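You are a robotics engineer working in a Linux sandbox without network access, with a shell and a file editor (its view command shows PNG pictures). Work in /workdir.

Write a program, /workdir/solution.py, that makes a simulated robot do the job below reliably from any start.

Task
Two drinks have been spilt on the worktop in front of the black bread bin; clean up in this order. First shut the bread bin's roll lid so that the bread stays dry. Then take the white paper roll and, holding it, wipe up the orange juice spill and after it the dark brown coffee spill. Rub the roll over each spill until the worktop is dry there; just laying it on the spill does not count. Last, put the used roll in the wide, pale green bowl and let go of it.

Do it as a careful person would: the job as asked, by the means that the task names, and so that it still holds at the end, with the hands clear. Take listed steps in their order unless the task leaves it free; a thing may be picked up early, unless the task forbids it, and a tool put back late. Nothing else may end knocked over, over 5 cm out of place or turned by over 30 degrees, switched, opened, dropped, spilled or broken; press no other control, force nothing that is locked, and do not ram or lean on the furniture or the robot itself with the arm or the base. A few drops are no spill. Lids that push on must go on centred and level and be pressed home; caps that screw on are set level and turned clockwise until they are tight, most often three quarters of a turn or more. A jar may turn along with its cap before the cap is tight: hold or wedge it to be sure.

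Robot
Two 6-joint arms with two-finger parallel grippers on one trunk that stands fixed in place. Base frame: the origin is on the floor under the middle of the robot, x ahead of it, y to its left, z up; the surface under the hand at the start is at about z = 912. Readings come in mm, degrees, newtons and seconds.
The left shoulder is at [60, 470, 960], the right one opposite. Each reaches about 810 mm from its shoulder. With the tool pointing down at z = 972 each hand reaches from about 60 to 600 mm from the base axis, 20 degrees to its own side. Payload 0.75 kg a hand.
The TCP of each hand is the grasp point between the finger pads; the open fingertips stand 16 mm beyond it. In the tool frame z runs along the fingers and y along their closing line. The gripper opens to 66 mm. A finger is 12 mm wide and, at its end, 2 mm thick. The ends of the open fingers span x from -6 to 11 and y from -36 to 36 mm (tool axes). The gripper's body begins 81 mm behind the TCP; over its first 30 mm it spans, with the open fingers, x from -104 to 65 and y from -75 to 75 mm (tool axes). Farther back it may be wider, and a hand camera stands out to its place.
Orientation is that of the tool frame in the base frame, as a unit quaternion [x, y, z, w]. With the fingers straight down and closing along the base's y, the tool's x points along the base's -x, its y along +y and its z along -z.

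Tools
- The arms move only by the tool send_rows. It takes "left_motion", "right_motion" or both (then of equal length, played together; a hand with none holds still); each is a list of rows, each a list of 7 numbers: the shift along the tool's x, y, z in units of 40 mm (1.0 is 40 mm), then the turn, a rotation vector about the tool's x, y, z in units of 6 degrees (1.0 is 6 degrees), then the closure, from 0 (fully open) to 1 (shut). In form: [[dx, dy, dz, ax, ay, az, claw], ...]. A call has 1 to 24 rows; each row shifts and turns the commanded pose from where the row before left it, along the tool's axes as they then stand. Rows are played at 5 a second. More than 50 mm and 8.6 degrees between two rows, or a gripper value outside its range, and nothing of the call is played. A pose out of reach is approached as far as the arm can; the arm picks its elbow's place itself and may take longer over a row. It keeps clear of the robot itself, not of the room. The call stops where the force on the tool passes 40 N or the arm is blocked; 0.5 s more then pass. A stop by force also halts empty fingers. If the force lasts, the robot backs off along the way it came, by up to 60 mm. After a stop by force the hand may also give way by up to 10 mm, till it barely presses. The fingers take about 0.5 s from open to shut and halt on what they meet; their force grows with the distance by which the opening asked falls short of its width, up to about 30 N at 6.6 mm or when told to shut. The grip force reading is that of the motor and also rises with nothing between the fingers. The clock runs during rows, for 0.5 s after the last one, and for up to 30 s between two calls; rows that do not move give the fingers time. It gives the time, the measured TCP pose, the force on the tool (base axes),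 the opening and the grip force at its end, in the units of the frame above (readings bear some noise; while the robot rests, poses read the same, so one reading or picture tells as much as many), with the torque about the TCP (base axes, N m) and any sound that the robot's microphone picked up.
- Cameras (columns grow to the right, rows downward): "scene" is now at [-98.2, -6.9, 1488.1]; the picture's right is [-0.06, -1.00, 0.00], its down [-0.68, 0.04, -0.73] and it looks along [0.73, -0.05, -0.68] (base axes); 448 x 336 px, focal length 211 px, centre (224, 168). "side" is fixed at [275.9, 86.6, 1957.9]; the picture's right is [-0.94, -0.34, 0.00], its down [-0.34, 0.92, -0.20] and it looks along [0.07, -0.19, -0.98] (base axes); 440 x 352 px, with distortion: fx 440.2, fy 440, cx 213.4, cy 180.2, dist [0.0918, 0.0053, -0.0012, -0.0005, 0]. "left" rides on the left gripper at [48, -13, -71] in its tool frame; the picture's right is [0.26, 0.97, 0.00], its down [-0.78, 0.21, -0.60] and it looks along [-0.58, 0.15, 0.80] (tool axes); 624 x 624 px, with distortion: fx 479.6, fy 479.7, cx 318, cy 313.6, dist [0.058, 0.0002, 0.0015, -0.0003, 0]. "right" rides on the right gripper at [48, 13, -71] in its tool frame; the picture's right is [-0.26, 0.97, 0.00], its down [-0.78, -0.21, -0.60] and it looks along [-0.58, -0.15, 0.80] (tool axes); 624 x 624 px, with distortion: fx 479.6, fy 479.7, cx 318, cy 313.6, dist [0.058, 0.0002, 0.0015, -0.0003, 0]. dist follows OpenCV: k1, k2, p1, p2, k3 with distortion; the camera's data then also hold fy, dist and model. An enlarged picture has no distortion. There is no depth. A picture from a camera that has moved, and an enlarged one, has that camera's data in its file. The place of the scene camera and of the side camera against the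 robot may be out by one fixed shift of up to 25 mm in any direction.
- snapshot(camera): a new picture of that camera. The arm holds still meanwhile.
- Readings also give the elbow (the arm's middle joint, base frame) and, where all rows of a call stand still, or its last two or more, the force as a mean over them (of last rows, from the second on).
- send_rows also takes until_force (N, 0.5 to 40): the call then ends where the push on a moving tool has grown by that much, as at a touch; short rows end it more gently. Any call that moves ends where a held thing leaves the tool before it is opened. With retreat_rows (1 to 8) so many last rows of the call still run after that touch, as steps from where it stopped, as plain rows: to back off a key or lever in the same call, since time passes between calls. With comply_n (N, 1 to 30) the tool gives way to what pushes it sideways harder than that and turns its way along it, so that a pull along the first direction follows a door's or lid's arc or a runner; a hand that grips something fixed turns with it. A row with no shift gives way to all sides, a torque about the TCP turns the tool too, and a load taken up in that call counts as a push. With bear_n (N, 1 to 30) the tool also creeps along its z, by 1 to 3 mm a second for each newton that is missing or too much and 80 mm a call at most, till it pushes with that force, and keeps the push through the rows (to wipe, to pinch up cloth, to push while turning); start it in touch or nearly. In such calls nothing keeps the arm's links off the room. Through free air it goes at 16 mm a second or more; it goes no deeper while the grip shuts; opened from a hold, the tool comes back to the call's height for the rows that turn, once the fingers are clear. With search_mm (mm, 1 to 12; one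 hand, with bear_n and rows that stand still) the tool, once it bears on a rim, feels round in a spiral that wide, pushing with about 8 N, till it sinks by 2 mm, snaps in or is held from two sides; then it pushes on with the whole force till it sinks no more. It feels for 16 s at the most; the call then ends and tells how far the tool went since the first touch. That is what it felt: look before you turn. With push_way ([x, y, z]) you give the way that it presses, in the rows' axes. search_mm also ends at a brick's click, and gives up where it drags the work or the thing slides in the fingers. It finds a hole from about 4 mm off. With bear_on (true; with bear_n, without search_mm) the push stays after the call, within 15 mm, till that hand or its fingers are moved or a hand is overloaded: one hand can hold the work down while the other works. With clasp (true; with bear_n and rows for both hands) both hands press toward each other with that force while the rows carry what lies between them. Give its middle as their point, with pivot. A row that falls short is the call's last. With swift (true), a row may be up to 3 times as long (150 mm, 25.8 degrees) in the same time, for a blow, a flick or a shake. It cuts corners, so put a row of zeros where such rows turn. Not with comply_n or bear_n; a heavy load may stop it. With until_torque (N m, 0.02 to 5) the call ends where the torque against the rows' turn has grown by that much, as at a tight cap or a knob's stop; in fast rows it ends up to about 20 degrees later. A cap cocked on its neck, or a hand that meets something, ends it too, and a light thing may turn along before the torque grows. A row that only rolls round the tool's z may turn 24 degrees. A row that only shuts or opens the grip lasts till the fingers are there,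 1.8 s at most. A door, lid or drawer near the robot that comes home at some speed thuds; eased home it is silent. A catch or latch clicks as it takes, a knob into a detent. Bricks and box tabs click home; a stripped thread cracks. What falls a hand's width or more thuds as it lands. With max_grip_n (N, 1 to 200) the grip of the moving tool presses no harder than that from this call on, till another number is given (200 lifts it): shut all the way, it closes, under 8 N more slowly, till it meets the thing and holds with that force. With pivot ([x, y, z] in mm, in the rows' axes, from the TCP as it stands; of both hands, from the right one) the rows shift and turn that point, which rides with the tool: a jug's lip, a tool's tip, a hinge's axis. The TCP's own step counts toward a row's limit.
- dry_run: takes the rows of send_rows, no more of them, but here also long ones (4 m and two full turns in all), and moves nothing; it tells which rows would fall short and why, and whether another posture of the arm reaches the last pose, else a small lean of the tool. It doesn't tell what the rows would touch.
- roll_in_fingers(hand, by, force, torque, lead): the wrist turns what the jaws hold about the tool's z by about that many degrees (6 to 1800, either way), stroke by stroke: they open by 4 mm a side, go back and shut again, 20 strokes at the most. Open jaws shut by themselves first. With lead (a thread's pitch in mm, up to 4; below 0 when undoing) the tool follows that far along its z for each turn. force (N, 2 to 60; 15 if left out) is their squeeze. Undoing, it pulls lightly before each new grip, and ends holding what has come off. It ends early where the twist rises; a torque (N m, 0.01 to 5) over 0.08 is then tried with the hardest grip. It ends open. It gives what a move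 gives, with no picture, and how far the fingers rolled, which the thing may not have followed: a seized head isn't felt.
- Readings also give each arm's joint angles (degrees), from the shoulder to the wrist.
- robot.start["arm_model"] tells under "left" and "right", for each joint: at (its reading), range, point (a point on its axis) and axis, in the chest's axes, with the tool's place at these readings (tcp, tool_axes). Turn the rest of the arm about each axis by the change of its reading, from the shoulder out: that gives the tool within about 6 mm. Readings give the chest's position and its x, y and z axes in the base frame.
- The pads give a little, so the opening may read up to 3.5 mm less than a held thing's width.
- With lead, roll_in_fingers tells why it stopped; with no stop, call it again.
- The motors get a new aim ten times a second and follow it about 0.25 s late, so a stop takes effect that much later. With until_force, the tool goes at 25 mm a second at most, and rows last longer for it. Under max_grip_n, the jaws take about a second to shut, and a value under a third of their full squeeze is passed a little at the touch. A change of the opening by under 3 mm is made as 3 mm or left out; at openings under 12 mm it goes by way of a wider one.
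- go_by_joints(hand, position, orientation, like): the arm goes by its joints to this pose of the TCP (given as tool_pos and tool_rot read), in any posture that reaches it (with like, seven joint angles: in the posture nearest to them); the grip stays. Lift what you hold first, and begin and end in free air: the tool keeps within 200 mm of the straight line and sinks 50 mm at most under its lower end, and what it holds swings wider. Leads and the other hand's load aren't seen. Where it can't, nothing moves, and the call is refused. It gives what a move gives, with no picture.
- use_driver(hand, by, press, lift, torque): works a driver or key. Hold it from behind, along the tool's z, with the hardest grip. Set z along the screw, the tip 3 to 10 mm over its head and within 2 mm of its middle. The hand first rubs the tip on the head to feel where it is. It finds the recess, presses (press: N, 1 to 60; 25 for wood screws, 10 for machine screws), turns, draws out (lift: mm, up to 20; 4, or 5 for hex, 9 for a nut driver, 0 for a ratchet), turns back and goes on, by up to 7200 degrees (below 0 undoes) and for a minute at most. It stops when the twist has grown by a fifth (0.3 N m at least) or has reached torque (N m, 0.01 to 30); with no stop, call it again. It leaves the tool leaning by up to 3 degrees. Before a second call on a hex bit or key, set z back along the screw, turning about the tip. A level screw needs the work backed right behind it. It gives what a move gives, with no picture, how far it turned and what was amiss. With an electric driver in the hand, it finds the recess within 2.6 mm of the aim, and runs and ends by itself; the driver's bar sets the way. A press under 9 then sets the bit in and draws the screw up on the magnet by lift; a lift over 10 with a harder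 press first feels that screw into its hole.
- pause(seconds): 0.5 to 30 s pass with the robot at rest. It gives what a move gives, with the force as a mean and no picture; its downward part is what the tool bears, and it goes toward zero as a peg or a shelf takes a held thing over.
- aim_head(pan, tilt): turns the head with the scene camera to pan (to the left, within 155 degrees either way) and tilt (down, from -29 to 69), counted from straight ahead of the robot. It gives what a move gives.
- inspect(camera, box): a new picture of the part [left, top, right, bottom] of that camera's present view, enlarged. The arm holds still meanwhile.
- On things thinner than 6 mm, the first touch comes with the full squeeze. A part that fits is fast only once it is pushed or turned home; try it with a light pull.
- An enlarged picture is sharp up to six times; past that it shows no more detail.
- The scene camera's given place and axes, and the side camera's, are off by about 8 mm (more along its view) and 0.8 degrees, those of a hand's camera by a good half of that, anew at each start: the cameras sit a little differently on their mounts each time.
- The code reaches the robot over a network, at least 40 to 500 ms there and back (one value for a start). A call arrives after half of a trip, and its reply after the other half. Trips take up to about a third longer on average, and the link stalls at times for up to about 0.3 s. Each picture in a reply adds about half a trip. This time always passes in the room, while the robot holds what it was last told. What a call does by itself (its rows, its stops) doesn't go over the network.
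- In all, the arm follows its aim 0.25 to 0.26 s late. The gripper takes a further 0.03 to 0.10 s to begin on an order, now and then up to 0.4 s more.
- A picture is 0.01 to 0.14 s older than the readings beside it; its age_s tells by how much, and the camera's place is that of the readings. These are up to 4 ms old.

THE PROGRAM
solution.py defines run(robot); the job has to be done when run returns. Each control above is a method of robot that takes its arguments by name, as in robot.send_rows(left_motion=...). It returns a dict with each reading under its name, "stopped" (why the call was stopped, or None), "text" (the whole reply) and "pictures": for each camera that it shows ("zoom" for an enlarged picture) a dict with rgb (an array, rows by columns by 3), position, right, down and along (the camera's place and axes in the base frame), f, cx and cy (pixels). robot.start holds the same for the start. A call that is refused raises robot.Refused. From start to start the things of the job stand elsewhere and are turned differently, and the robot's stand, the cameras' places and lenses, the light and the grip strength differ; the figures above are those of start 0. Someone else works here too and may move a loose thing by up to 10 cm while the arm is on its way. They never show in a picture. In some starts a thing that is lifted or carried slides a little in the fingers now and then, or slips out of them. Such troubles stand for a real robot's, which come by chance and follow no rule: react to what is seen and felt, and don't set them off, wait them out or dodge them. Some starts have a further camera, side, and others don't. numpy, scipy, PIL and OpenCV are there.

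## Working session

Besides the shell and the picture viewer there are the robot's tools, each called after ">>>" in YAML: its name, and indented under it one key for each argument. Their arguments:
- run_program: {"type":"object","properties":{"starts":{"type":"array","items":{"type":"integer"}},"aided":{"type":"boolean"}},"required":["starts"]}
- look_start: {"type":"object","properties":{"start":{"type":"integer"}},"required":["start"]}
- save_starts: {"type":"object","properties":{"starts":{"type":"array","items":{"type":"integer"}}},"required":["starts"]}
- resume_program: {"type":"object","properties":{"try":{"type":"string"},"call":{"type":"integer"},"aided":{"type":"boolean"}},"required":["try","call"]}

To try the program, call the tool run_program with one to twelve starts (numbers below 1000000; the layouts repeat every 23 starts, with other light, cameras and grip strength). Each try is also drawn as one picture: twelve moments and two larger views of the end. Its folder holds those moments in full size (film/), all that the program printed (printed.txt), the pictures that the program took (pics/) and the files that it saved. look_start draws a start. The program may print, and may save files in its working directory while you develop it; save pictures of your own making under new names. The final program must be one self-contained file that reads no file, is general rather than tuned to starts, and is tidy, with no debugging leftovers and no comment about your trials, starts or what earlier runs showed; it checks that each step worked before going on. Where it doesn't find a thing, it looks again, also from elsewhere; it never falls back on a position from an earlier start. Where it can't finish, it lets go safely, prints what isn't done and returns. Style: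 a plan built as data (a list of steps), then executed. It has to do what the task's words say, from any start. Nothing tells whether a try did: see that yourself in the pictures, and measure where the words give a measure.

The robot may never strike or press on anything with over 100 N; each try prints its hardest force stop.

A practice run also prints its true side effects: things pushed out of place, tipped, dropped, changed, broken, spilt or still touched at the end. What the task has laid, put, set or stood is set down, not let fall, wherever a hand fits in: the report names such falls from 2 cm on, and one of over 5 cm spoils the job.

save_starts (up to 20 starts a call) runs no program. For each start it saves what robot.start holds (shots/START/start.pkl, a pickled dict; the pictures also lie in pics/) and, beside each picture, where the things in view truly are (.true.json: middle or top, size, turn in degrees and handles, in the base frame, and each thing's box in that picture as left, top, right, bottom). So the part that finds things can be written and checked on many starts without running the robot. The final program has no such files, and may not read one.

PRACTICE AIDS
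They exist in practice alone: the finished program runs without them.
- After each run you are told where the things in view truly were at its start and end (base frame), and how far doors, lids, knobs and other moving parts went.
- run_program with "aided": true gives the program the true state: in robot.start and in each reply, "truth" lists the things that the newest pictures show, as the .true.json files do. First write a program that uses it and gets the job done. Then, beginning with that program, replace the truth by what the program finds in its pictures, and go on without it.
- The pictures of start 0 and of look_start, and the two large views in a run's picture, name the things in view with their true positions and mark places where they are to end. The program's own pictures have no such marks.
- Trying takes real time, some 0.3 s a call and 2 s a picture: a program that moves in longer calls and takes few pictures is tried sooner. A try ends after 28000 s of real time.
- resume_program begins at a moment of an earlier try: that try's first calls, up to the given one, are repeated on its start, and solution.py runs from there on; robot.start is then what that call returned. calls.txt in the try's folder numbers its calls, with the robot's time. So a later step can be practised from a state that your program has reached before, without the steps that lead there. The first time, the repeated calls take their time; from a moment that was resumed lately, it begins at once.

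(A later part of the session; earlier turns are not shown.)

```bash
cd /workdir; cat dev/build.sh; cat dev/p1_head.py dev/p3_arm.py
```

```text
cd /workdir; cat dev/p1_head.py dev/p2_see.py dev/p3_arm.py dev/p4_job.py > solution.py
[ "$1" = final ] || cat dev/p9_debug.py >> solution.py
python3 -m py_compile solution.py && wc -l solution.py
"""Shut the bread bin, wipe up the juice and then the coffee with the paper roll, and put
the roll in the bowl.

The head camera maps the worktop and checks each step. The hand cameras guide the fingers
to the lid's handle and into the roll's core, and look under the bowl's rim. Lengths are
in mm and angles in degrees.
"""
import copy

import cv2
import numpy as np
from scipy import ndimage, signal
from scipy.spatial.transform import Rotation

# The things.
WORKTOP = 912.0
ROLL_RADIUS, CORE_RADIUS, ROLL_HEIGHT = 52.0, 18.5, 100.0
BOWL_RADIUS, RIM_HEIGHT, FLOOR_HEIGHT = 103.0, 47.0, 9.0
BIN_WIDTH, STRIP_HEIGHT, PLINTH = 350.0, 33.0, 4.0      # the plinth juts out under the strip
AXLE_DEPTH, AXLE_HEIGHT, LID_RADIUS = 153.0, 30.0, 152.0
HANDLE_RADIUS, HANDLE_LENGTH = 169.0, 100.0
HANDLE_SHUT = 10.0                                      # its angle over the axle, lid shut

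# The robot.
FINGERTIP, OPENING = 16.0, 66.0
WRIST, REACH = 200.0, 603.0                             # TCP to wrist, wrist to shoulder

# How the roll is held and used. One finger goes into its core, the other outside its wall.
HOLD_TILT, HOLD_DEPTH, HOLD_ASIDE = 35.0, 23.0, 33.0
CARRY_HEIGHT, RUB_FORCE = 30.0, 3.0
RIM_GAP = 6.0                                           # kept from the bowl while rubbing
MOST_NUDGE = 30.0                                       # for what overhangs a spill

# The map of the worktop: one point for each cell.
CELL = 2.0
CORNER = np.array([200.0, -560.0])
CELLS = CORNER + CELL * np.moveaxis(np.indices((310, 450)), 0, -1)
UP = np.array([0.0, 0.0, 1.0])


class Trouble(Exception):
    """A step did not work out this time."""


# ---------------------------------------------------------------- geometry

def length(vectors):
    return np.linalg.norm(vectors, axis=-1)


def unit(vectors):
    return vectors / np.maximum(length(vectors), 1e-9)[..., None]


def heading(angle):
    """Level unit vectors, turned to the left from straight ahead."""
    return np.stack([np.cos(np.radians(angle)), np.sin(np.radians(angle))], -1)


def bearing(vector):
    return np.degrees(np.arctan2(vector[..., 1], vector[..., 0]))


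def at_height(places, z):
    places = np.asarray(places, float)[..., :2]
    return np.concatenate([places, np.full(places.shape[:-1] + (1,), z)], -1)


def lattice(spans, step):
    """All offsets on a regular grid within the given spans."""
    ticks = [step * np.arange(-int(span / step), int(span / step) + 1) for span in spans]
    return np.stack(np.meshgrid(*ticks), -1).reshape(-1, len(spans)).astype(float)


def along_path(points, count):
    """So many evenly spaced points on a path, from its first point to its last."""
    way = np.concatenate([[0], np.cumsum(length(np.diff(points, axis=0)))])
    return np.stack([np.interp(np.linspace(0, way[-1], count), way, c) for c in points.T], -1)


def path_length(points):
    return length(np.diff(points, axis=0)).sum()


def cell_of(places):
    index = np.round((places - CORNER) / CELL).astype(int)
    return tuple(np.moveaxis(np.clip(index, 0, np.array(CELLS.shape[:2]) - 1), -1, 0))


def nearest_in(mask, places):
    """For each place, the nearest cell of the mask."""
    if not mask.any():
        raise Trouble("there is no room for the roll")
    index = ndimage.distance_transform_edt(~mask, return_distances=False, return_indices=True)
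    return CELLS[tuple(index)][cell_of(places)]


def distance_to(mask):
    if not mask.any():
        return np.full(mask.shape, np.inf)
    return ndimage.distance_transform_edt(~mask) * CELL


def ring_mean(values, inner, outer):
    """The mean of a map over a ring round each cell."""
    n = int(outer / CELL)
    radius = CELL * np.hypot(*np.ogrid[-n:n + 1, -n:n + 1])
    kernel = (radius >= inner) & (radius <= outer)
    return signal.fftconvolve(values, kernel / kernel.sum(), mode="same")


def patches(mask, least_area):
    """The connected parts of a map that are large enough, the largest first."""
    labels, _ = ndimage.label(mask)
    areas = np.bincount(labels.ravel())[1:] * CELL ** 2
    return [labels == i + 1 for i in np.argsort(-areas) if areas[i] >= least_area]


# ---------------------------------------------------------------- pictures

class View:
    """A picture with its camera. Colours are kept as logarithms of red, green and blue."""

    def __init__(self, picture, shift=0.0):
        self.eye = np.array(picture["position"], float) + shift
        self.axes = np.array([picture[k] for k in ("right", "down", "along")], float)
        self.focal = np.array([picture["f"], picture.get("fy", picture["f"])], float)
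        self.centre = np.array([picture["cx"], picture["cy"]], float)
        self.dist = np.array(picture.get("dist", np.zeros(5)), float)
        smooth = cv2.GaussianBlur(picture["rgb"].astype(np.float32), (0, 0), 0.8)
        self.colours = np.log(smooth + 8)
        self.size = np.array(smooth.shape[1::-1])

    def project(self, points):
        x, y, z = np.moveaxis((points - self.eye) @ self.axes.T, -1, 0)
        z = np.maximum(z, 1.0)
        x, y = np.clip(x / z, -3, 3), np.clip(y / z, -3, 3)
        k1, k2, p1, p2, k3 = self.dist
        r2 = x * x + y * y
        gain = 1 + r2 * (k1 + r2 * (k2 + r2 * k3))
        u = x * gain + 2 * p1 * x * y + p2 * (r2 + 2 * x * x)
        v = y * gain + 2 * p2 * x * y + p1 * (r2 + 2 * y * y)
        return np.stack([u, v], -1) * self.focal + self.centre

    def at_pixels(self, pixels):
        """The colours at these pixels; NaN outside the picture."""
        flat = (pixels - 0.5).astype(np.float32).reshape(-1, pixels.shape[-2], 2)
        parts = [cv2.remap(self.colours, flat[i:i + 30000], None, cv2.INTER_LINEAR,
                           borderValue=(np.nan,) * 3) for i in range(0, len(flat), 30000)]
        return np.concatenate(parts).reshape(pixels.shape[:-1] + (3,))

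    def at(self, points):
        return self.at_pixels(self.project(points))

    def level(self, z):
        """The picture spread out on the map, as if all that it shows lay at this height."""
        return self.at(at_height(CELLS, z))

    def behind(self, place, radius, heights):
        """The cells that a round thing hides, if it is that wide at those heights."""
        shares = np.asarray(heights, float) / (self.eye[2] - WORKTOP)
        sights = [CELLS + share * (self.eye[:2] - CELLS) for share in shares]
        return np.any([length(sight - place) < radius for sight in sights], axis=0)

    def moved(self, about, turn, shift):
        """This view for a camera that saw the map turned and shifted like that."""
        back = Rotation.from_euler("z", -turn, degrees=True)
        view = copy.copy(self)
        view.eye, view.axes = about + back.apply(self.eye - about - shift), back.apply(self.axes)
        return view


def light(colours):
    return colours.mean(-1)


def warmth(colours):
    return colours[..., 0] - colours[..., 2]


def green(colours):
    return colours[..., 1] - colours[..., 0]


def fit_outline(view, points, outward, contrast, stages):
    """Shifts an outline in space until it lies on edges of the picture.

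    outward points across the outline. contrast(inside, outside) rates each point from its two
    colours. Each stage is (spans, step, half the edge's width in pixels). Gives the shift and
    its mean rating.
    """
    best, rating = np.zeros(3), 0.0
    for spans, step, width in stages:
        across = view.project(points + best + 0.5 * outward) - view.project(points + best)
        shifts = best + lattice(spans, step)
        pixels = view.project(points + shifts[:, None])
        across = width * unit(across)
        rated = contrast(view.at_pixels(pixels - across), view.at_pixels(pixels + across))
        ratings = np.nan_to_num(rated).mean(-1)
        best, rating = shifts[ratings.argmax()], ratings.max()
    return best, rating


# ---------------------------------------------------------------- the arms

def tool_axes(turn, tilt):
    """The tool with its fingers tilted from straight down toward a heading."""
    return Rotation.from_euler("yz", [-tilt, turn], degrees=True).as_matrix() @ np.diag([-1.0, 1.0, -1.0])


class Arm:
    """One arm. It keeps track of its aim, which the soft joints follow only roughly."""

    def __init__(self, robot, name):
        self.robot, self.name = robot, name
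        self.side = 1 if name == "left" else -1
        self.shoulder = np.array([60.0, 470.0 * self.side, 960.0])
        self.closure, self.holding = 0.0, False
        self.camera_shift, self.camera_rating = np.zeros(3), 0.0
        self.read(robot.start)
        self.aim, self.aim_axes = self.tcp, self.axes

    def read(self, reply):
        self.tcp = np.array(reply[self.name + "_tool_pos"], float)
        self.axes = Rotation.from_quat(reply[self.name + "_tool_rot"]).as_matrix()
        self.gap = reply[self.name + "_finger_gap"]
        self.joints = reply[self.name + "_joint angles"]

    def bearing_to(self, place):
        return bearing(place[:2] - self.shoulder[:2])

    def reaches(self, tcp, axes, spare=7.0):
        return length(tcp - WRIST * axes[:, 2] - self.shoulder) <= REACH - spare

    def has_roll(self):
        return abs(self.gap - (ROLL_RADIUS - CORE_RADIUS)) < 14

    def move(self, path, axes=None, step=30.0, rest=0, press=False):
        """Aims along a path, turning evenly to the given axes, then rests for some rows."""
        path = np.vstack([self.aim, path])
        axes = self.aim_axes if axes is None else axes
        turn = Rotation.from_matrix(self.aim_axes.T @ axes).as_rotvec(degrees=True)
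        count = int(max(path_length(path) / step, length(turn) / 7)) + 1
        turn_a_row = Rotation.from_rotvec(turn / count, degrees=True).as_matrix()
        rows, frame, points = [], self.aim_axes, along_path(path, count + 1)
        for before, after in zip(points, points[1:]):
            rows.append([*((after - before) @ frame / 40), *(turn / count / 6), self.closure])
            frame = frame @ turn_a_row
            if not self.reaches(after, frame, spare=0):
                raise Trouble(f"the {self.name} arm does not reach that far")
        rows += [[0, 0, 0, 0, 0, 0, self.closure]] * rest
        options = {"bear_n": RUB_FORCE, "push_way": (-UP @ axes).tolist()} if press else {}
        self.aim, self.aim_axes = points[-1], axes
        for part in np.array_split(np.array(rows, float), -(-len(rows) // 24)):
            reply = self.robot.send_rows(**{self.name + "_motion": part.tolist()}, **options)
            self.read(reply)
            slipped = self.holding and not self.has_roll()
            if reply["stopped"] or slipped:
                self.aim, self.aim_axes = self.tcp, self.axes
                self.holding = self.holding and not slipped
                raise Trouble("the roll slipped out" if slipped else f"stopped: {reply['stopped']}")

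    def move_by(self, shift, **how):
        self.move([self.aim + shift], **how)

    def settle(self, target, within=3.0, step=8.0):
        """Shifts the aim until the hand itself has come to the target."""
        for _ in range(4):
            if length(target - self.tcp) < within:
                break
            self.move_by(target - self.tcp, step=step)

    def rise_to(self, z, within=3.0):
        """Lifts the hand until it has itself come up to this height."""
        for _ in range(8):
            if self.tcp[2] > z - within:
                return
            self.move_by(max(z - self.tcp[2], 5.0) * UP, step=8)
        raise Trouble(f"the {self.name} hand does not come up")

    def grip(self, closure):
        self.closure = closure
        self.move_by(0, rest=3)

    def back_out(self):
        """Opens the fingers and draws them back and up."""
        self.holding = False
        self.grip(0.0)
        self.move_by(55 * unit(0.2 * UP - self.aim_axes[:, 2]), step=7)

    def park(self):
        """Goes up and aside, out of the head camera's way, and makes aim and arm agree."""
        place, axes = self.shoulder + [240, 0, 230], tool_axes(0, 15)
        over = self.aim + 0.2 * (place - self.aim)
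        self.closure = 0.0
        self.move([at_height(over, max(over[2], place[2] - 50)), place], axes)
        self.read(self.robot.go_by_joints(hand=self.name, position=place.tolist(), like=self.joints,
                                          orientation=Rotation.from_matrix(axes).as_quat().tolist()))

    def view(self):
        """A picture from this hand. The open fingers in it show where the camera truly is."""
        reply = self.robot.snapshot(camera=self.name)
        self.read(reply)
        picture = reply["pictures"][self.name]
        if self.gap > OPENING - 3:
            shift, rating = fit_fingers(View(picture), self.tcp, self.axes, self.gap)
            if rating > self.camera_rating:
                self.camera_shift, self.camera_rating = shift, rating
        return View(picture, self.axes @ self.camera_shift)
```

```bash
cd /workdir; cat dev/p4_job.py
```

```text
# ---------------------------------------------------------------- what the head camera knows

class Scene:
    """The map of the worktop. Its places differ from the arms' by a small offset."""

    def __init__(self, robot):
        self.robot = robot
        self.shift = np.zeros(3)

    def wide(self):
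        self.whole = View(self.robot.snapshot(camera="scene")["pictures"]["scene"], self.shift)
        return self.whole

    def zoom(self, point, half_width):
        """An enlarged picture of the surroundings of a point."""
        size = self.whole.size
        half = min(half_width * self.whole.focal[0] / length(point - self.whole.eye) / size[0], 0.5) * size
        middle = np.clip(self.whole.project(point), half, size - half)
        box = np.round(np.concatenate([middle - half, middle + half])).astype(int).tolist()
        return View(self.robot.inspect(camera="scene", box=box)["pictures"]["zoom"], self.shift)

    def survey(self, pan, tilt):
        """Turns the head to the bowl and maps the bowl, the bin, the spills and the hob."""
        self.shift = np.zeros(3)
        self.robot.aim_head(pan=pan, tilt=tilt)
        sight = at_height(spot_bowl(self.wide()) + [110, 30], WORKTOP) - self.whole.eye
        self.robot.aim_head(pan=float(bearing(sight)), tilt=float(-np.degrees(np.arcsin(unit(sight)[2]))))
        guess = spot_bowl(self.wide())
        rim = fit_bowl(self.zoom(at_height(guess, WORKTOP + RIM_HEIGHT), 170), guess, height_span=40)
        self.shift = (WORKTOP + RIM_HEIGHT - rim[2]) * UP
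        self.bowl = self.first_bowl = rim[:2]
        self.wide()
        view = self.zoom(at_height(self.bowl + [120, 0], WORKTOP), 330)
        worktop = worktop_colour(view, self.bowl)
        self.front, self.inward = fit_bin_front(view, worktop, self.bowl)
        self.first_front = self.front
        self.spills = find_spills(view, worktop, self.open_top())
        self.wet = {name: cells.copy() for name, cells in self.spills.items()}
        self.dry_at_first = self.wet_and_dry(view)[1]
        dark = (light(view.level(WORKTOP) - worktop) < -0.9) & (distance_to(self.spills["coffee"]) > 15)
        self.hob_distance = distance_to(sum(patches(dark & self.open_top(15), 3000), np.zeros_like(dark)))

    def along_bin(self):
        return np.array([-self.inward[1], self.inward[0]])

    def open_top(self, margin=0.0):
        """The cells that the bin neither covers nor hides."""
        off = CELLS - self.front
        return (off @ self.inward < -PLINTH - margin) | (abs(off @ self.along_bin()) > BIN_WIDTH / 2 + 60)

    def lid_point(self, angle, radius):
        """A point in the lid's middle plane, as seen from its axle."""
        level, rise = radius * np.moveaxis(heading(angle), -1, 0)
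        return np.multiply.outer(-level, at_height(self.inward, 0)) + np.multiply.outer(rise, UP)

    def axle(self):
        return at_height(self.front + AXLE_DEPTH * self.inward, WORKTOP + AXLE_HEIGHT)

    def handle_angle(self):
        """Looks at the bin and gives the angle at which its handle stands over the axle."""
        middle = self.axle() + self.lid_point(35, HANDLE_RADIUS)
        view = self.zoom(middle - 40 * UP, 230)
        self.find_bin_again(view)
        along = at_height(self.along_bin(), 0)
        sight = unit(fit_bar(view, middle, along, 100).sum(0))
        angles = np.arange(0, 85, 0.2)
        arc = self.axle() + self.lid_point(angles, HANDLE_RADIUS) - view.eye
        best = abs(arc @ np.cross(sight, along)).argmin()
        aside = (sight * (arc[best] @ sight) - arc[best]) @ along
        self.front = self.front + aside * along[:2]
        return angles[best]

    def find_bin_again(self, view):
        try:
            point, self.inward = fit_bin_front(view, worktop_colour(view, self.bowl), self.bowl)
        except Trouble:
            return
        self.front = self.front + (point - self.front) @ self.inward * self.inward

    def find_bowl_again(self, view):
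        try:
            self.bowl = fit_bowl(view, self.bowl)[:2]
        except Trouble:
            self.bowl = fit_bowl(view, spot_bowl(self.wide()))[:2]

    def base_at(self, place):
        """The height at which the roll stands there."""
        return WORKTOP + FLOOR_HEIGHT * (length(place - self.bowl) < BOWL_RADIUS / 2)

    def find_roll(self):
        view = self.wide()
        guess = spot_roll(view, worktop_colour(view, self.bowl))
        view = self.zoom(at_height((guess + self.bowl) / 2, WORKTOP + 40), 300)
        self.find_bowl_again(view)
        return fit_roll(view, worktop_colour(view, self.bowl), guess, self.base_at(guess))

    def wet_and_dry(self, view):
        """The cells that a picture shows to be wet, and those that it shows to be dry."""
        colours = view.level(WORKTOP) - worktop_colour(view, self.bowl)
        seen = self.open_top() & ~view.behind(self.bowl, BOWL_RADIUS + 4, [RIM_HEIGHT])
        seen &= length(CELLS - self.bowl) > 0.7 * BOWL_RADIUS
        bare = (abs(warmth(colours)) < 0.12) & (light(colours) > -0.7) & (light(colours) < 0.3)
        return seen & (warmth(colours) > 0.22), seen & bare

    def note_wet(self, view, name, hidden=None):
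        """Brings the map of a spill up to date with a picture."""
        wet, dry = self.wet_and_dry(view)
        others = np.any([cells for other, cells in self.spills.items() if other != name], axis=0)
        near = distance_to(self.spills[name]) < np.minimum(distance_to(others), 12)
        wet &= (distance_to(others) > 8) & self.open_top(2)
        wet = sum((part for part in patches(wet, 12) if (part & near).any()), np.zeros_like(wet))
        shown = True if hidden is None else ~hidden
        self.wet[name] = self.wet[name] & ~(dry & shown) | (wet & shown)
        self.spills[name] |= self.wet[name]

    def bin_distance(self, places):
        """How far places are from the bin's plinth or the handle of its shut lid."""
        depth, aside = (places - self.front) @ self.inward, abs((places - self.front) @ self.along_bin())
        jut = HANDLE_RADIUS - AXLE_DEPTH
        return np.minimum(*(np.hypot(np.maximum(-depth - out, 0), np.maximum(aside - width / 2, 0))
                            for out, width in ((PLINTH, BIN_WIDTH), (jut, HANDLE_LENGTH))))

    def room(self, shun=None):
        """For each cell, how much room the roll has there, also from a spill to be shunned."""
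        distances = [length(CELLS - self.bowl) - BOWL_RADIUS - RIM_GAP, self.bin_distance(CELLS),
                     self.hob_distance - 4]
        if shun:
            distances.append(distance_to(self.spills[shun]) - 9)
        return np.min(distances, axis=0) - ROLL_RADIUS

    def way_round_bowl(self, start, goal, free):
        """A path for the roll that passes behind the bowl and keeps to the free cells."""
        ends = np.array([start, goal]) - self.bowl
        count = int(length(goal - start) / 6) + 3
        turns, radii = np.linspace(*bearing(ends), count), np.linspace(*length(ends), count)
        return np.vstack([nearest_in(free, self.bowl + radii[:, None] * heading(turns))[1:-1], goal])


def rubbing_loop(patch, free):
    """A closed path for the roll's middle on which its end sweeps the whole patch."""
    cells = CELLS[patch]
    middle = (cells.min(0) + cells.max(0)) / 2
    ways = heading(np.arange(0, 361, 10))
    rim = cells[((cells - middle) @ ways.T).argmax(0)] + 10 * ways
    rim = along_path(rim, max(int(path_length(rim) / 8), 16))
    radius = np.maximum(length(rim - middle) - (ROLL_RADIUS - 12), 22)
    loop = nearest_in(free, middle + radius[:, None] * unit(rim - middle))
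    loop = np.where((length(loop - rim) > ROLL_RADIUS - 6)[:, None], nearest_in(free, rim), loop)
    return nearest_in(free, along_path(loop, int(path_length(loop) / 6) + 2))


# ---------------------------------------------------------------- the job

class Job:
    def __init__(self, robot):
        self.scene = Scene(robot)
        self.left, self.right = Arm(robot, "left"), Arm(robot, "right")
        self.offset = np.zeros(2)       # from a place on the map to the same place for the arm
        self.stand_z = None             # the hand's height when the roll that it holds stands
        self.alignment = None           # of the left camera's pictures while it watches a spill

    # Looking.

    def look_round(self, attempt):
        self.right.park()
        self.scene.survey(*((-10, 42), (-35, 48), (15, 36))[attempt % 3])

    def look_under_rim(self, arm, name):
        """Aims a hand camera from the side at the part of a spill that the bowl hides."""
        scene = self.scene
        target = scene.bowl + self.offset + 110 * unit(CELLS[scene.spills[name]].mean(0) - scene.bowl)
        for turn in -arm.side * np.arange(90, 45, -5):
            place, axes = at_height(target - 235 * heading(turn), WORKTOP + 205), tool_axes(turn, 24)
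            if arm.reaches(place, axes, spare=15):
                break
        arm.move([place], axes)
        view = arm.view()
        alignment = align_with_map(view, worktop_colour(view, scene.bowl), scene.wet[name], scene.dry_at_first)
        scene.note_wet(view.moved(*alignment), name, hidden=scene.dry_at_first | scene.wet[name])
        return alignment

    def map_juice(self, attempt):
        self.look_under_rim(self.right, "juice")
        self.right.park()

    # The lid.

    def shut_lid(self, attempt):
        """Hooks the shut fingertips over the handle and draws it down its arc."""
        scene, arm = self.scene, self.right
        angle = scene.handle_angle()
        if angle < HANDLE_SHUT + 3:
            return
        along = at_height(scene.along_bin(), 0)
        on_map = scene.axle() + scene.lid_point(angle, HANDLE_RADIUS)
        guess = on_map + at_height(self.offset, 0)
        turn = arm.bearing_to(guess) - 3
        axes = tool_axes(turn, 62)
        vantage = guess + (40 - 8 * attempt) * along + 10 * UP - 115 * axes[:, 2]
        arm.move([at_height((arm.aim + vantage) / 2, max(vantage[2], arm.aim[2])), vantage], axes)
        view = arm.view()
        sights = fit_bar(view, guess + 8 * UP, along, 30)
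        ranges = np.linalg.lstsq(sights.T * [-1, 1], HANDLE_LENGTH * along, rcond=None)[0]
        handle = view.eye + ranges @ sights / 2
        if length(handle - guess) > 60:
            raise Trouble("the cameras disagree about the handle")
        self.offset = (handle - on_map)[:2]

        axle = handle - scene.lid_point(angle, HANDLE_RADIUS) - 20 * along
        angles = np.linspace(angle + 7, HANDLE_SHUT + 1, 12)
        tips = axle + scene.lid_point(angles, LID_RADIUS + np.interp(angles, [15, 50], [4, 1]) - 3 * attempt)
        for tilt in range(58, 76, 2):
            axes = tool_axes(turn, tilt)
            if arm.reaches(tips[0] - FINGERTIP * axes[:, 2], axes):
                break
        first = tips[0] - FINGERTIP * axes[:, 2]
        hover = first + 26 * unit(scene.lid_point(angles[0] - 15, 1.0))
        arm.closure = 1.0
        arm.move([hover + 15 * unit(UP - axes[:, 2]), hover], axes, step=12)
        arm.settle(hover)
        lag = arm.aim - arm.tcp
        arm.move([first + lag], step=5)
        last_axes = tool_axes(turn, 52)
        arm.move(tips + lag - FINGERTIP * np.linspace(axes[:, 2], last_axes[:, 2], len(tips)), last_axes, step=5)
        arm.move_by(45 * unit(0.7 * UP - at_height(scene.inward, 0)), step=8)
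        arm.park()
        if scene.handle_angle() > HANDLE_SHUT + 3:
            raise Trouble("the lid is still open")

    # Handling the roll.

    def hand_over(self, arm, places, z, turn):
        """Where the TCP is when it holds the roll at these places on the map."""
        return at_height(places + self.offset + HOLD_ASIDE * heading(turn + 90 * arm.side), z)

    def turn_of(self, arm):
        return bearing(arm.aim_axes[:, 2])

    def roll_place(self, arm):
        return (arm.tcp - self.hand_over(arm, np.zeros(2), 0, self.turn_of(arm)))[:2]

    def in_reach(self, arm, places, turn, spare=7.0):
        tcp = self.hand_over(arm, places, WORKTOP + ROLL_HEIGHT - 5, turn)
        return arm.reaches(tcp, tool_axes(turn, HOLD_TILT), spare)

    def grasp(self, arm, place):
        """Guides one finger into the roll's core by the hand camera, and pinches the wall."""
        turn = arm.bearing_to(place) + 5 * arm.side
        axes = tool_axes(turn, HOLD_TILT)
        to_tcp = -axes @ [1.25, -arm.side * OPENING / 2, FINGERTIP - HOLD_DEPTH]
        core = at_height(place + self.offset, self.scene.base_at(place) + ROLL_HEIGHT)
        far = core + to_tcp - 110 * axes[:, 2]
        arm.move([far + 25 * UP - 35 * axes[:, 2], far], axes)
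        core = fit_core(arm.view(), core, 36)
        for back in (55, 34, 34):
            arm.move_by(core + to_tcp - back * axes[:, 2] - arm.tcp, step=10)
            before, core = core, fit_core(arm.view(), core, 30)
            if back < 40 and length(core - before) < 5:
                break
        goal = core + to_tcp
        aside = goal - arm.tcp - ((goal - arm.tcp) @ axes[:, 2]) * axes[:, 2]
        arm.move([arm.aim + aside, arm.aim + goal - arm.tcp], step=4)
        if length(goal - arm.tcp) < 14:
            arm.settle(goal, within=4, step=4)
        if length(goal - arm.tcp) > 8:
            raise Trouble("the finger does not go into the core")
        arm.grip(1.0)
        if not arm.has_roll():
            raise Trouble("the fingers missed the roll's wall")
        arm.holding = True
        self.stand_z = arm.tcp[2] - (self.scene.base_at(place) - WORKTOP)

    def look_at_held_roll(self, arm, view=None):
        """Sets the offset anew from where the held roll is seen to stand."""
        scene, place = self.scene, self.roll_place(arm)
        view = view or scene.zoom(at_height((place + scene.bowl) / 2, WORKTOP + 40), 280)
        seen = fit_roll(view, worktop_colour(view, scene.bowl), place, scene.base_at(place))
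        self.offset = self.offset + place - seen
        scene.find_bowl_again(view)
        return seen

    def carry(self, arm, goal, turn):
        """Lifts the roll, takes it behind the bowl to the goal and stands it there."""
        scene, start = self.scene, self.roll_place(arm)
        from_bowl = length(start - scene.bowl) < BOWL_RADIUS
        z = self.stand_z + (RIM_HEIGHT + 15 if from_bowl else CARRY_HEIGHT)
        arm.rise_to(z)
        path = [goal] if from_bowl else scene.way_round_bowl(start, goal, scene.room() > 14)
        turns = np.linspace(self.turn_of(arm), turn, len(path) + 1)[1:]
        for part in np.array_split(np.arange(len(path)), 1 + len(path) // 20):
            points = self.hand_over(arm, np.array(path)[part], arm.aim[2], turns[part])
            arm.move(points, tool_axes(turns[part[-1]], HOLD_TILT), step=14)
            arm.rise_to(z, within=6)
        self.set_down(arm, self.stand_z)

    def set_down(self, arm, z):
        arm.move_by((z + 4 - arm.tcp[2]) * UP, step=6)
        arm.move_by(0, rest=10, press=True)

    def slide(self, path, step=8.0):
        """Rubs the roll along a path on the map, pressing it down."""
        arm = self.right
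        arm.move(self.hand_over(arm, np.array(path), arm.aim[2], self.turn_of(arm)), step=step, press=True)

    def slide_to(self, goal, free):
        self.slide(self.scene.way_round_bowl(self.roll_place(self.right), goal, free))

    def let_go(self, arm):
        """Takes the push off the standing roll, opens the fingers and leaves."""
        arm.rise_to(arm.tcp[2] + 1.5, within=0)
        arm.back_out()
        arm.park()

    def take_roll(self, attempt=0):
        """Takes the roll in the right hand, unless it has it. The left may have to pass it over."""
        scene = self.scene
        if self.right.holding:
            return
        if self.alignment:
            self.alignment = None
            self.left.park()
        place = scene.find_roll()
        if not self.in_reach(self.right, place, self.right.bearing_to(place), spare=10):
            near = self.in_reach(self.right, CELLS, self.right.bearing_to(place), spare=30)
            beside = (CELLS - scene.bowl) @ scene.along_bin() > BOWL_RADIUS
            goal = nearest_in(near & beside & (scene.room("coffee") > 10), place)
            self.grasp(self.left, place)
            self.look_at_held_roll(self.left)
            self.carry(self.left, goal, self.turn_of(self.left))
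            self.let_go(self.left)
            place = scene.find_roll()
        self.grasp(self.right, place)
        self.look_at_held_roll(self.right)

    # Wiping.

    def free_cells(self, name, shun):
        """Where the roll may stand while it wipes this spill."""
        middle = CELLS[self.scene.spills[name]].mean(0)
        free = (self.scene.room(shun) > 0) & (length(CELLS - middle) < 200)
        free &= self.in_reach(self.right, CELLS, self.right.bearing_to(middle), spare=2)
        labels, _ = ndimage.label(free)
        return labels == labels[cell_of(nearest_in(free, middle))]

    def check_spill(self, name):
        """Looks at the spill, the bowl, the bin and the roll. Gives the cells the roll hides."""
        scene, arm = self.scene, self.right
        view = scene.zoom(at_height(scene.bowl + [120, -30], WORKTOP), 270)
        place = self.look_at_held_roll(arm, view)
        self.stand_z = arm.tcp[2]
        scene.find_bin_again(view)
        views = [view] + ([self.left.view().moved(*self.alignment)] if self.alignment else [])
        hidden = [each.behind(place, ROLL_RADIUS + 12, np.linspace(0, ROLL_HEIGHT, 8)) for each in views]
        for each, cells in zip(views, hidden):
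            scene.note_wet(each, name, cells)
        return hidden[0]

    def make_room(self, name, shun, efforts):
        """Eases the bowl or the bin back with the roll where it overhangs what is still wet."""
        scene = self.scene
        cells = CELLS[scene.wet[name]]
        under_rim = BOWL_RADIUS + RIM_GAP - length(cells - scene.bowl)
        out_of_reach = distance_to(scene.room() > 0)[scene.wet[name]] - ROLL_RADIUS
        at_bin = np.where(scene.bin_distance(cells) < 12, out_of_reach, -np.inf)
        for thing, depths, way, beyond, moved in (
                ("bowl", under_rim, None, RIM_GAP, length(scene.bowl - scene.first_bowl)),
                ("bin", at_bin, scene.inward, 0, (scene.front - scene.first_front) @ scene.inward)):
            if depths.max() < -4 or moved + depths.max() > MOST_NUDGE or efforts[thing] > 3:
                continue
            cell = cells[depths.argmax()]
            way = unit(scene.bowl - cell) if way is None else way
            free = self.free_cells(name, shun)
            start = nearest_in(free, cell - (ROLL_RADIUS + 30) * way)
            self.slide_to(start, free)
            self.slide([cell + (beyond + 3 + 5 * efforts[thing] - ROLL_RADIUS) * way], step=3)
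            self.slide([start])
            efforts[thing] += 1
            self.check_spill(name)

    def rub(self, name, shun, laps):
        """Rubs round and round over every wet patch of the spill."""
        scene, free = self.scene, self.free_cells(name, shun)
        for cluster in patches(distance_to(scene.wet[name]) < 20, 0):
            loop = rubbing_loop(cluster & scene.wet[name], free)
            self.slide_to(loop[0], free)
            rounds = int(np.clip(100 * laps / max(path_length(loop), 1), laps, 3 * laps))
            self.slide(np.tile(loop, (rounds, 1)))
            passed = np.zeros_like(free)
            passed[cell_of(loop)] = True
            scene.wet[name] &= ~cluster | (distance_to(passed) > ROLL_RADIUS + 2)

    def wipe(self, attempt, name, shun=None, watch=False):
        """Rubs a spill, looks, and rubs what is left, until the worktop is dry there."""
        scene, arm = self.scene, self.right
        self.take_roll()
        middle = CELLS[scene.spills[name]].mean(0)
        turn, free = arm.bearing_to(middle), self.free_cells(name, shun)
        if arm.tcp[2] > self.stand_z + 12 or distance_to(free)[cell_of(self.roll_place(arm))] > 10:
            self.carry(arm, nearest_in(free & (scene.room(shun) > 12), middle), turn)
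        arm.move([self.hand_over(arm, self.roll_place(arm), arm.aim[2], turn)], tool_axes(turn, HOLD_TILT),
                 step=4, press=True)
        if watch and not self.alignment:
            self.alignment = self.look_under_rim(self.left, name)
        self.check_spill(name)
        efforts = {"bowl": 0, "bin": 0}
        for count in range(7):
            if scene.wet[name].sum() * CELL ** 2 < 16:
                return
            if count:
                self.make_room(name, shun, efforts)
            self.rub(name, shun, 4 if count else 6)
            for side in (-1, 1):
                free = self.free_cells(name, shun)
                self.slide_to(nearest_in(free & (scene.room(shun) > 4), middle + [0, 190 * side]), free)
                if not (self.check_spill(name) & scene.spills[name]).any():
                    break
        if scene.wet[name].sum() * CELL ** 2 > 100:
            raise Trouble(f"some {name} is left")

    # Putting the roll away.

    def put_in_bowl(self, attempt):
        """Swings the roll over the rim, stands it on the bowl's floor and lets go."""
        scene, arm = self.scene, self.right
        self.take_roll()
        if length(self.roll_place(arm) - scene.bowl) > BOWL_RADIUS:
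            z = self.stand_z + RIM_HEIGHT + 15
            arm.rise_to(z)
            for _ in range(6):
                goal = scene.bowl
                way = goal - self.roll_place(arm)
                if length(way) < 5:
                    break
                arm.move_by(at_height(unit(way) * min(length(way), 90), 0), step=10)
                arm.rise_to(z, within=5)
                scene.find_bowl_again(scene.zoom(at_height(goal, WORKTOP + RIM_HEIGHT), 230))
        else:
            arm.rise_to(self.stand_z + FLOOR_HEIGHT + 12)
            arm.settle(self.hand_over(arm, scene.bowl, arm.tcp[2], self.turn_of(arm)), within=5)
        self.set_down(arm, self.stand_z + FLOOR_HEIGHT)
        self.let_go(arm)
        if length(scene.find_roll() - scene.bowl) > BOWL_RADIUS / 2:
            raise Trouble("the roll is not in the bowl")

    def clear_hands(self, attempt):
        self.alignment = None
        self.left.park()

    # When something goes wrong.

    def recover(self):
        """Brings each hand to where any step can begin anew."""
        if self.left.holding:
            self.set_down(self.left, self.stand_z)
            self.let_go(self.left)
        self.alignment = None
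        for arm in (self.right, self.left):
            if not arm.holding:
                if arm.tcp[2] < WORKTOP + 200:
                    arm.back_out()
                arm.park()

    def give_up(self):
        if self.right.holding:
            self.set_down(self.right, self.stand_z + self.scene.base_at(self.roll_place(self.right)) - WORKTOP)
            self.let_go(self.right)
        self.recover()


# What is to be done, the method that does and checks it, its arguments, and how often to try.
PLAN = [
    ("find the bowl, the bin and the spills", Job.look_round, {}, 3),
    ("see how far the juice runs under the bowl", Job.map_juice, {}, 2),
    ("shut the bread bin", Job.shut_lid, {}, 4),
    ("take the paper roll", Job.take_roll, {}, 5),
    ("wipe up the juice", Job.wipe, {"name": "juice", "shun": "coffee"}, 6),
    ("wipe up the coffee", Job.wipe, {"name": "coffee", "watch": True}, 6),
    ("put the roll in the bowl", Job.put_in_bowl, {}, 6),
    ("make sure that the bin is still shut", Job.shut_lid, {}, 2),
    ("take the hands away", Job.clear_hands, {}, 2),
]


def run(robot):
    job = Job(robot)
    for index, (what, method, arguments, tries) in enumerate(PLAN):
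        for attempt in range(tries):
            try:
                if attempt:
                    job.recover()
                method(job, attempt, **arguments)
                break
            except (Trouble, robot.Refused) as trouble:
                print(f"{what}: {trouble}")
        else:
            try:
                job.give_up()
            except (Trouble, robot.Refused) as trouble:
                print(f"letting go: {trouble}")
            print("Not done:", "; ".join(step[0] for step in PLAN[index:]))
            return
    print("Done.")
```

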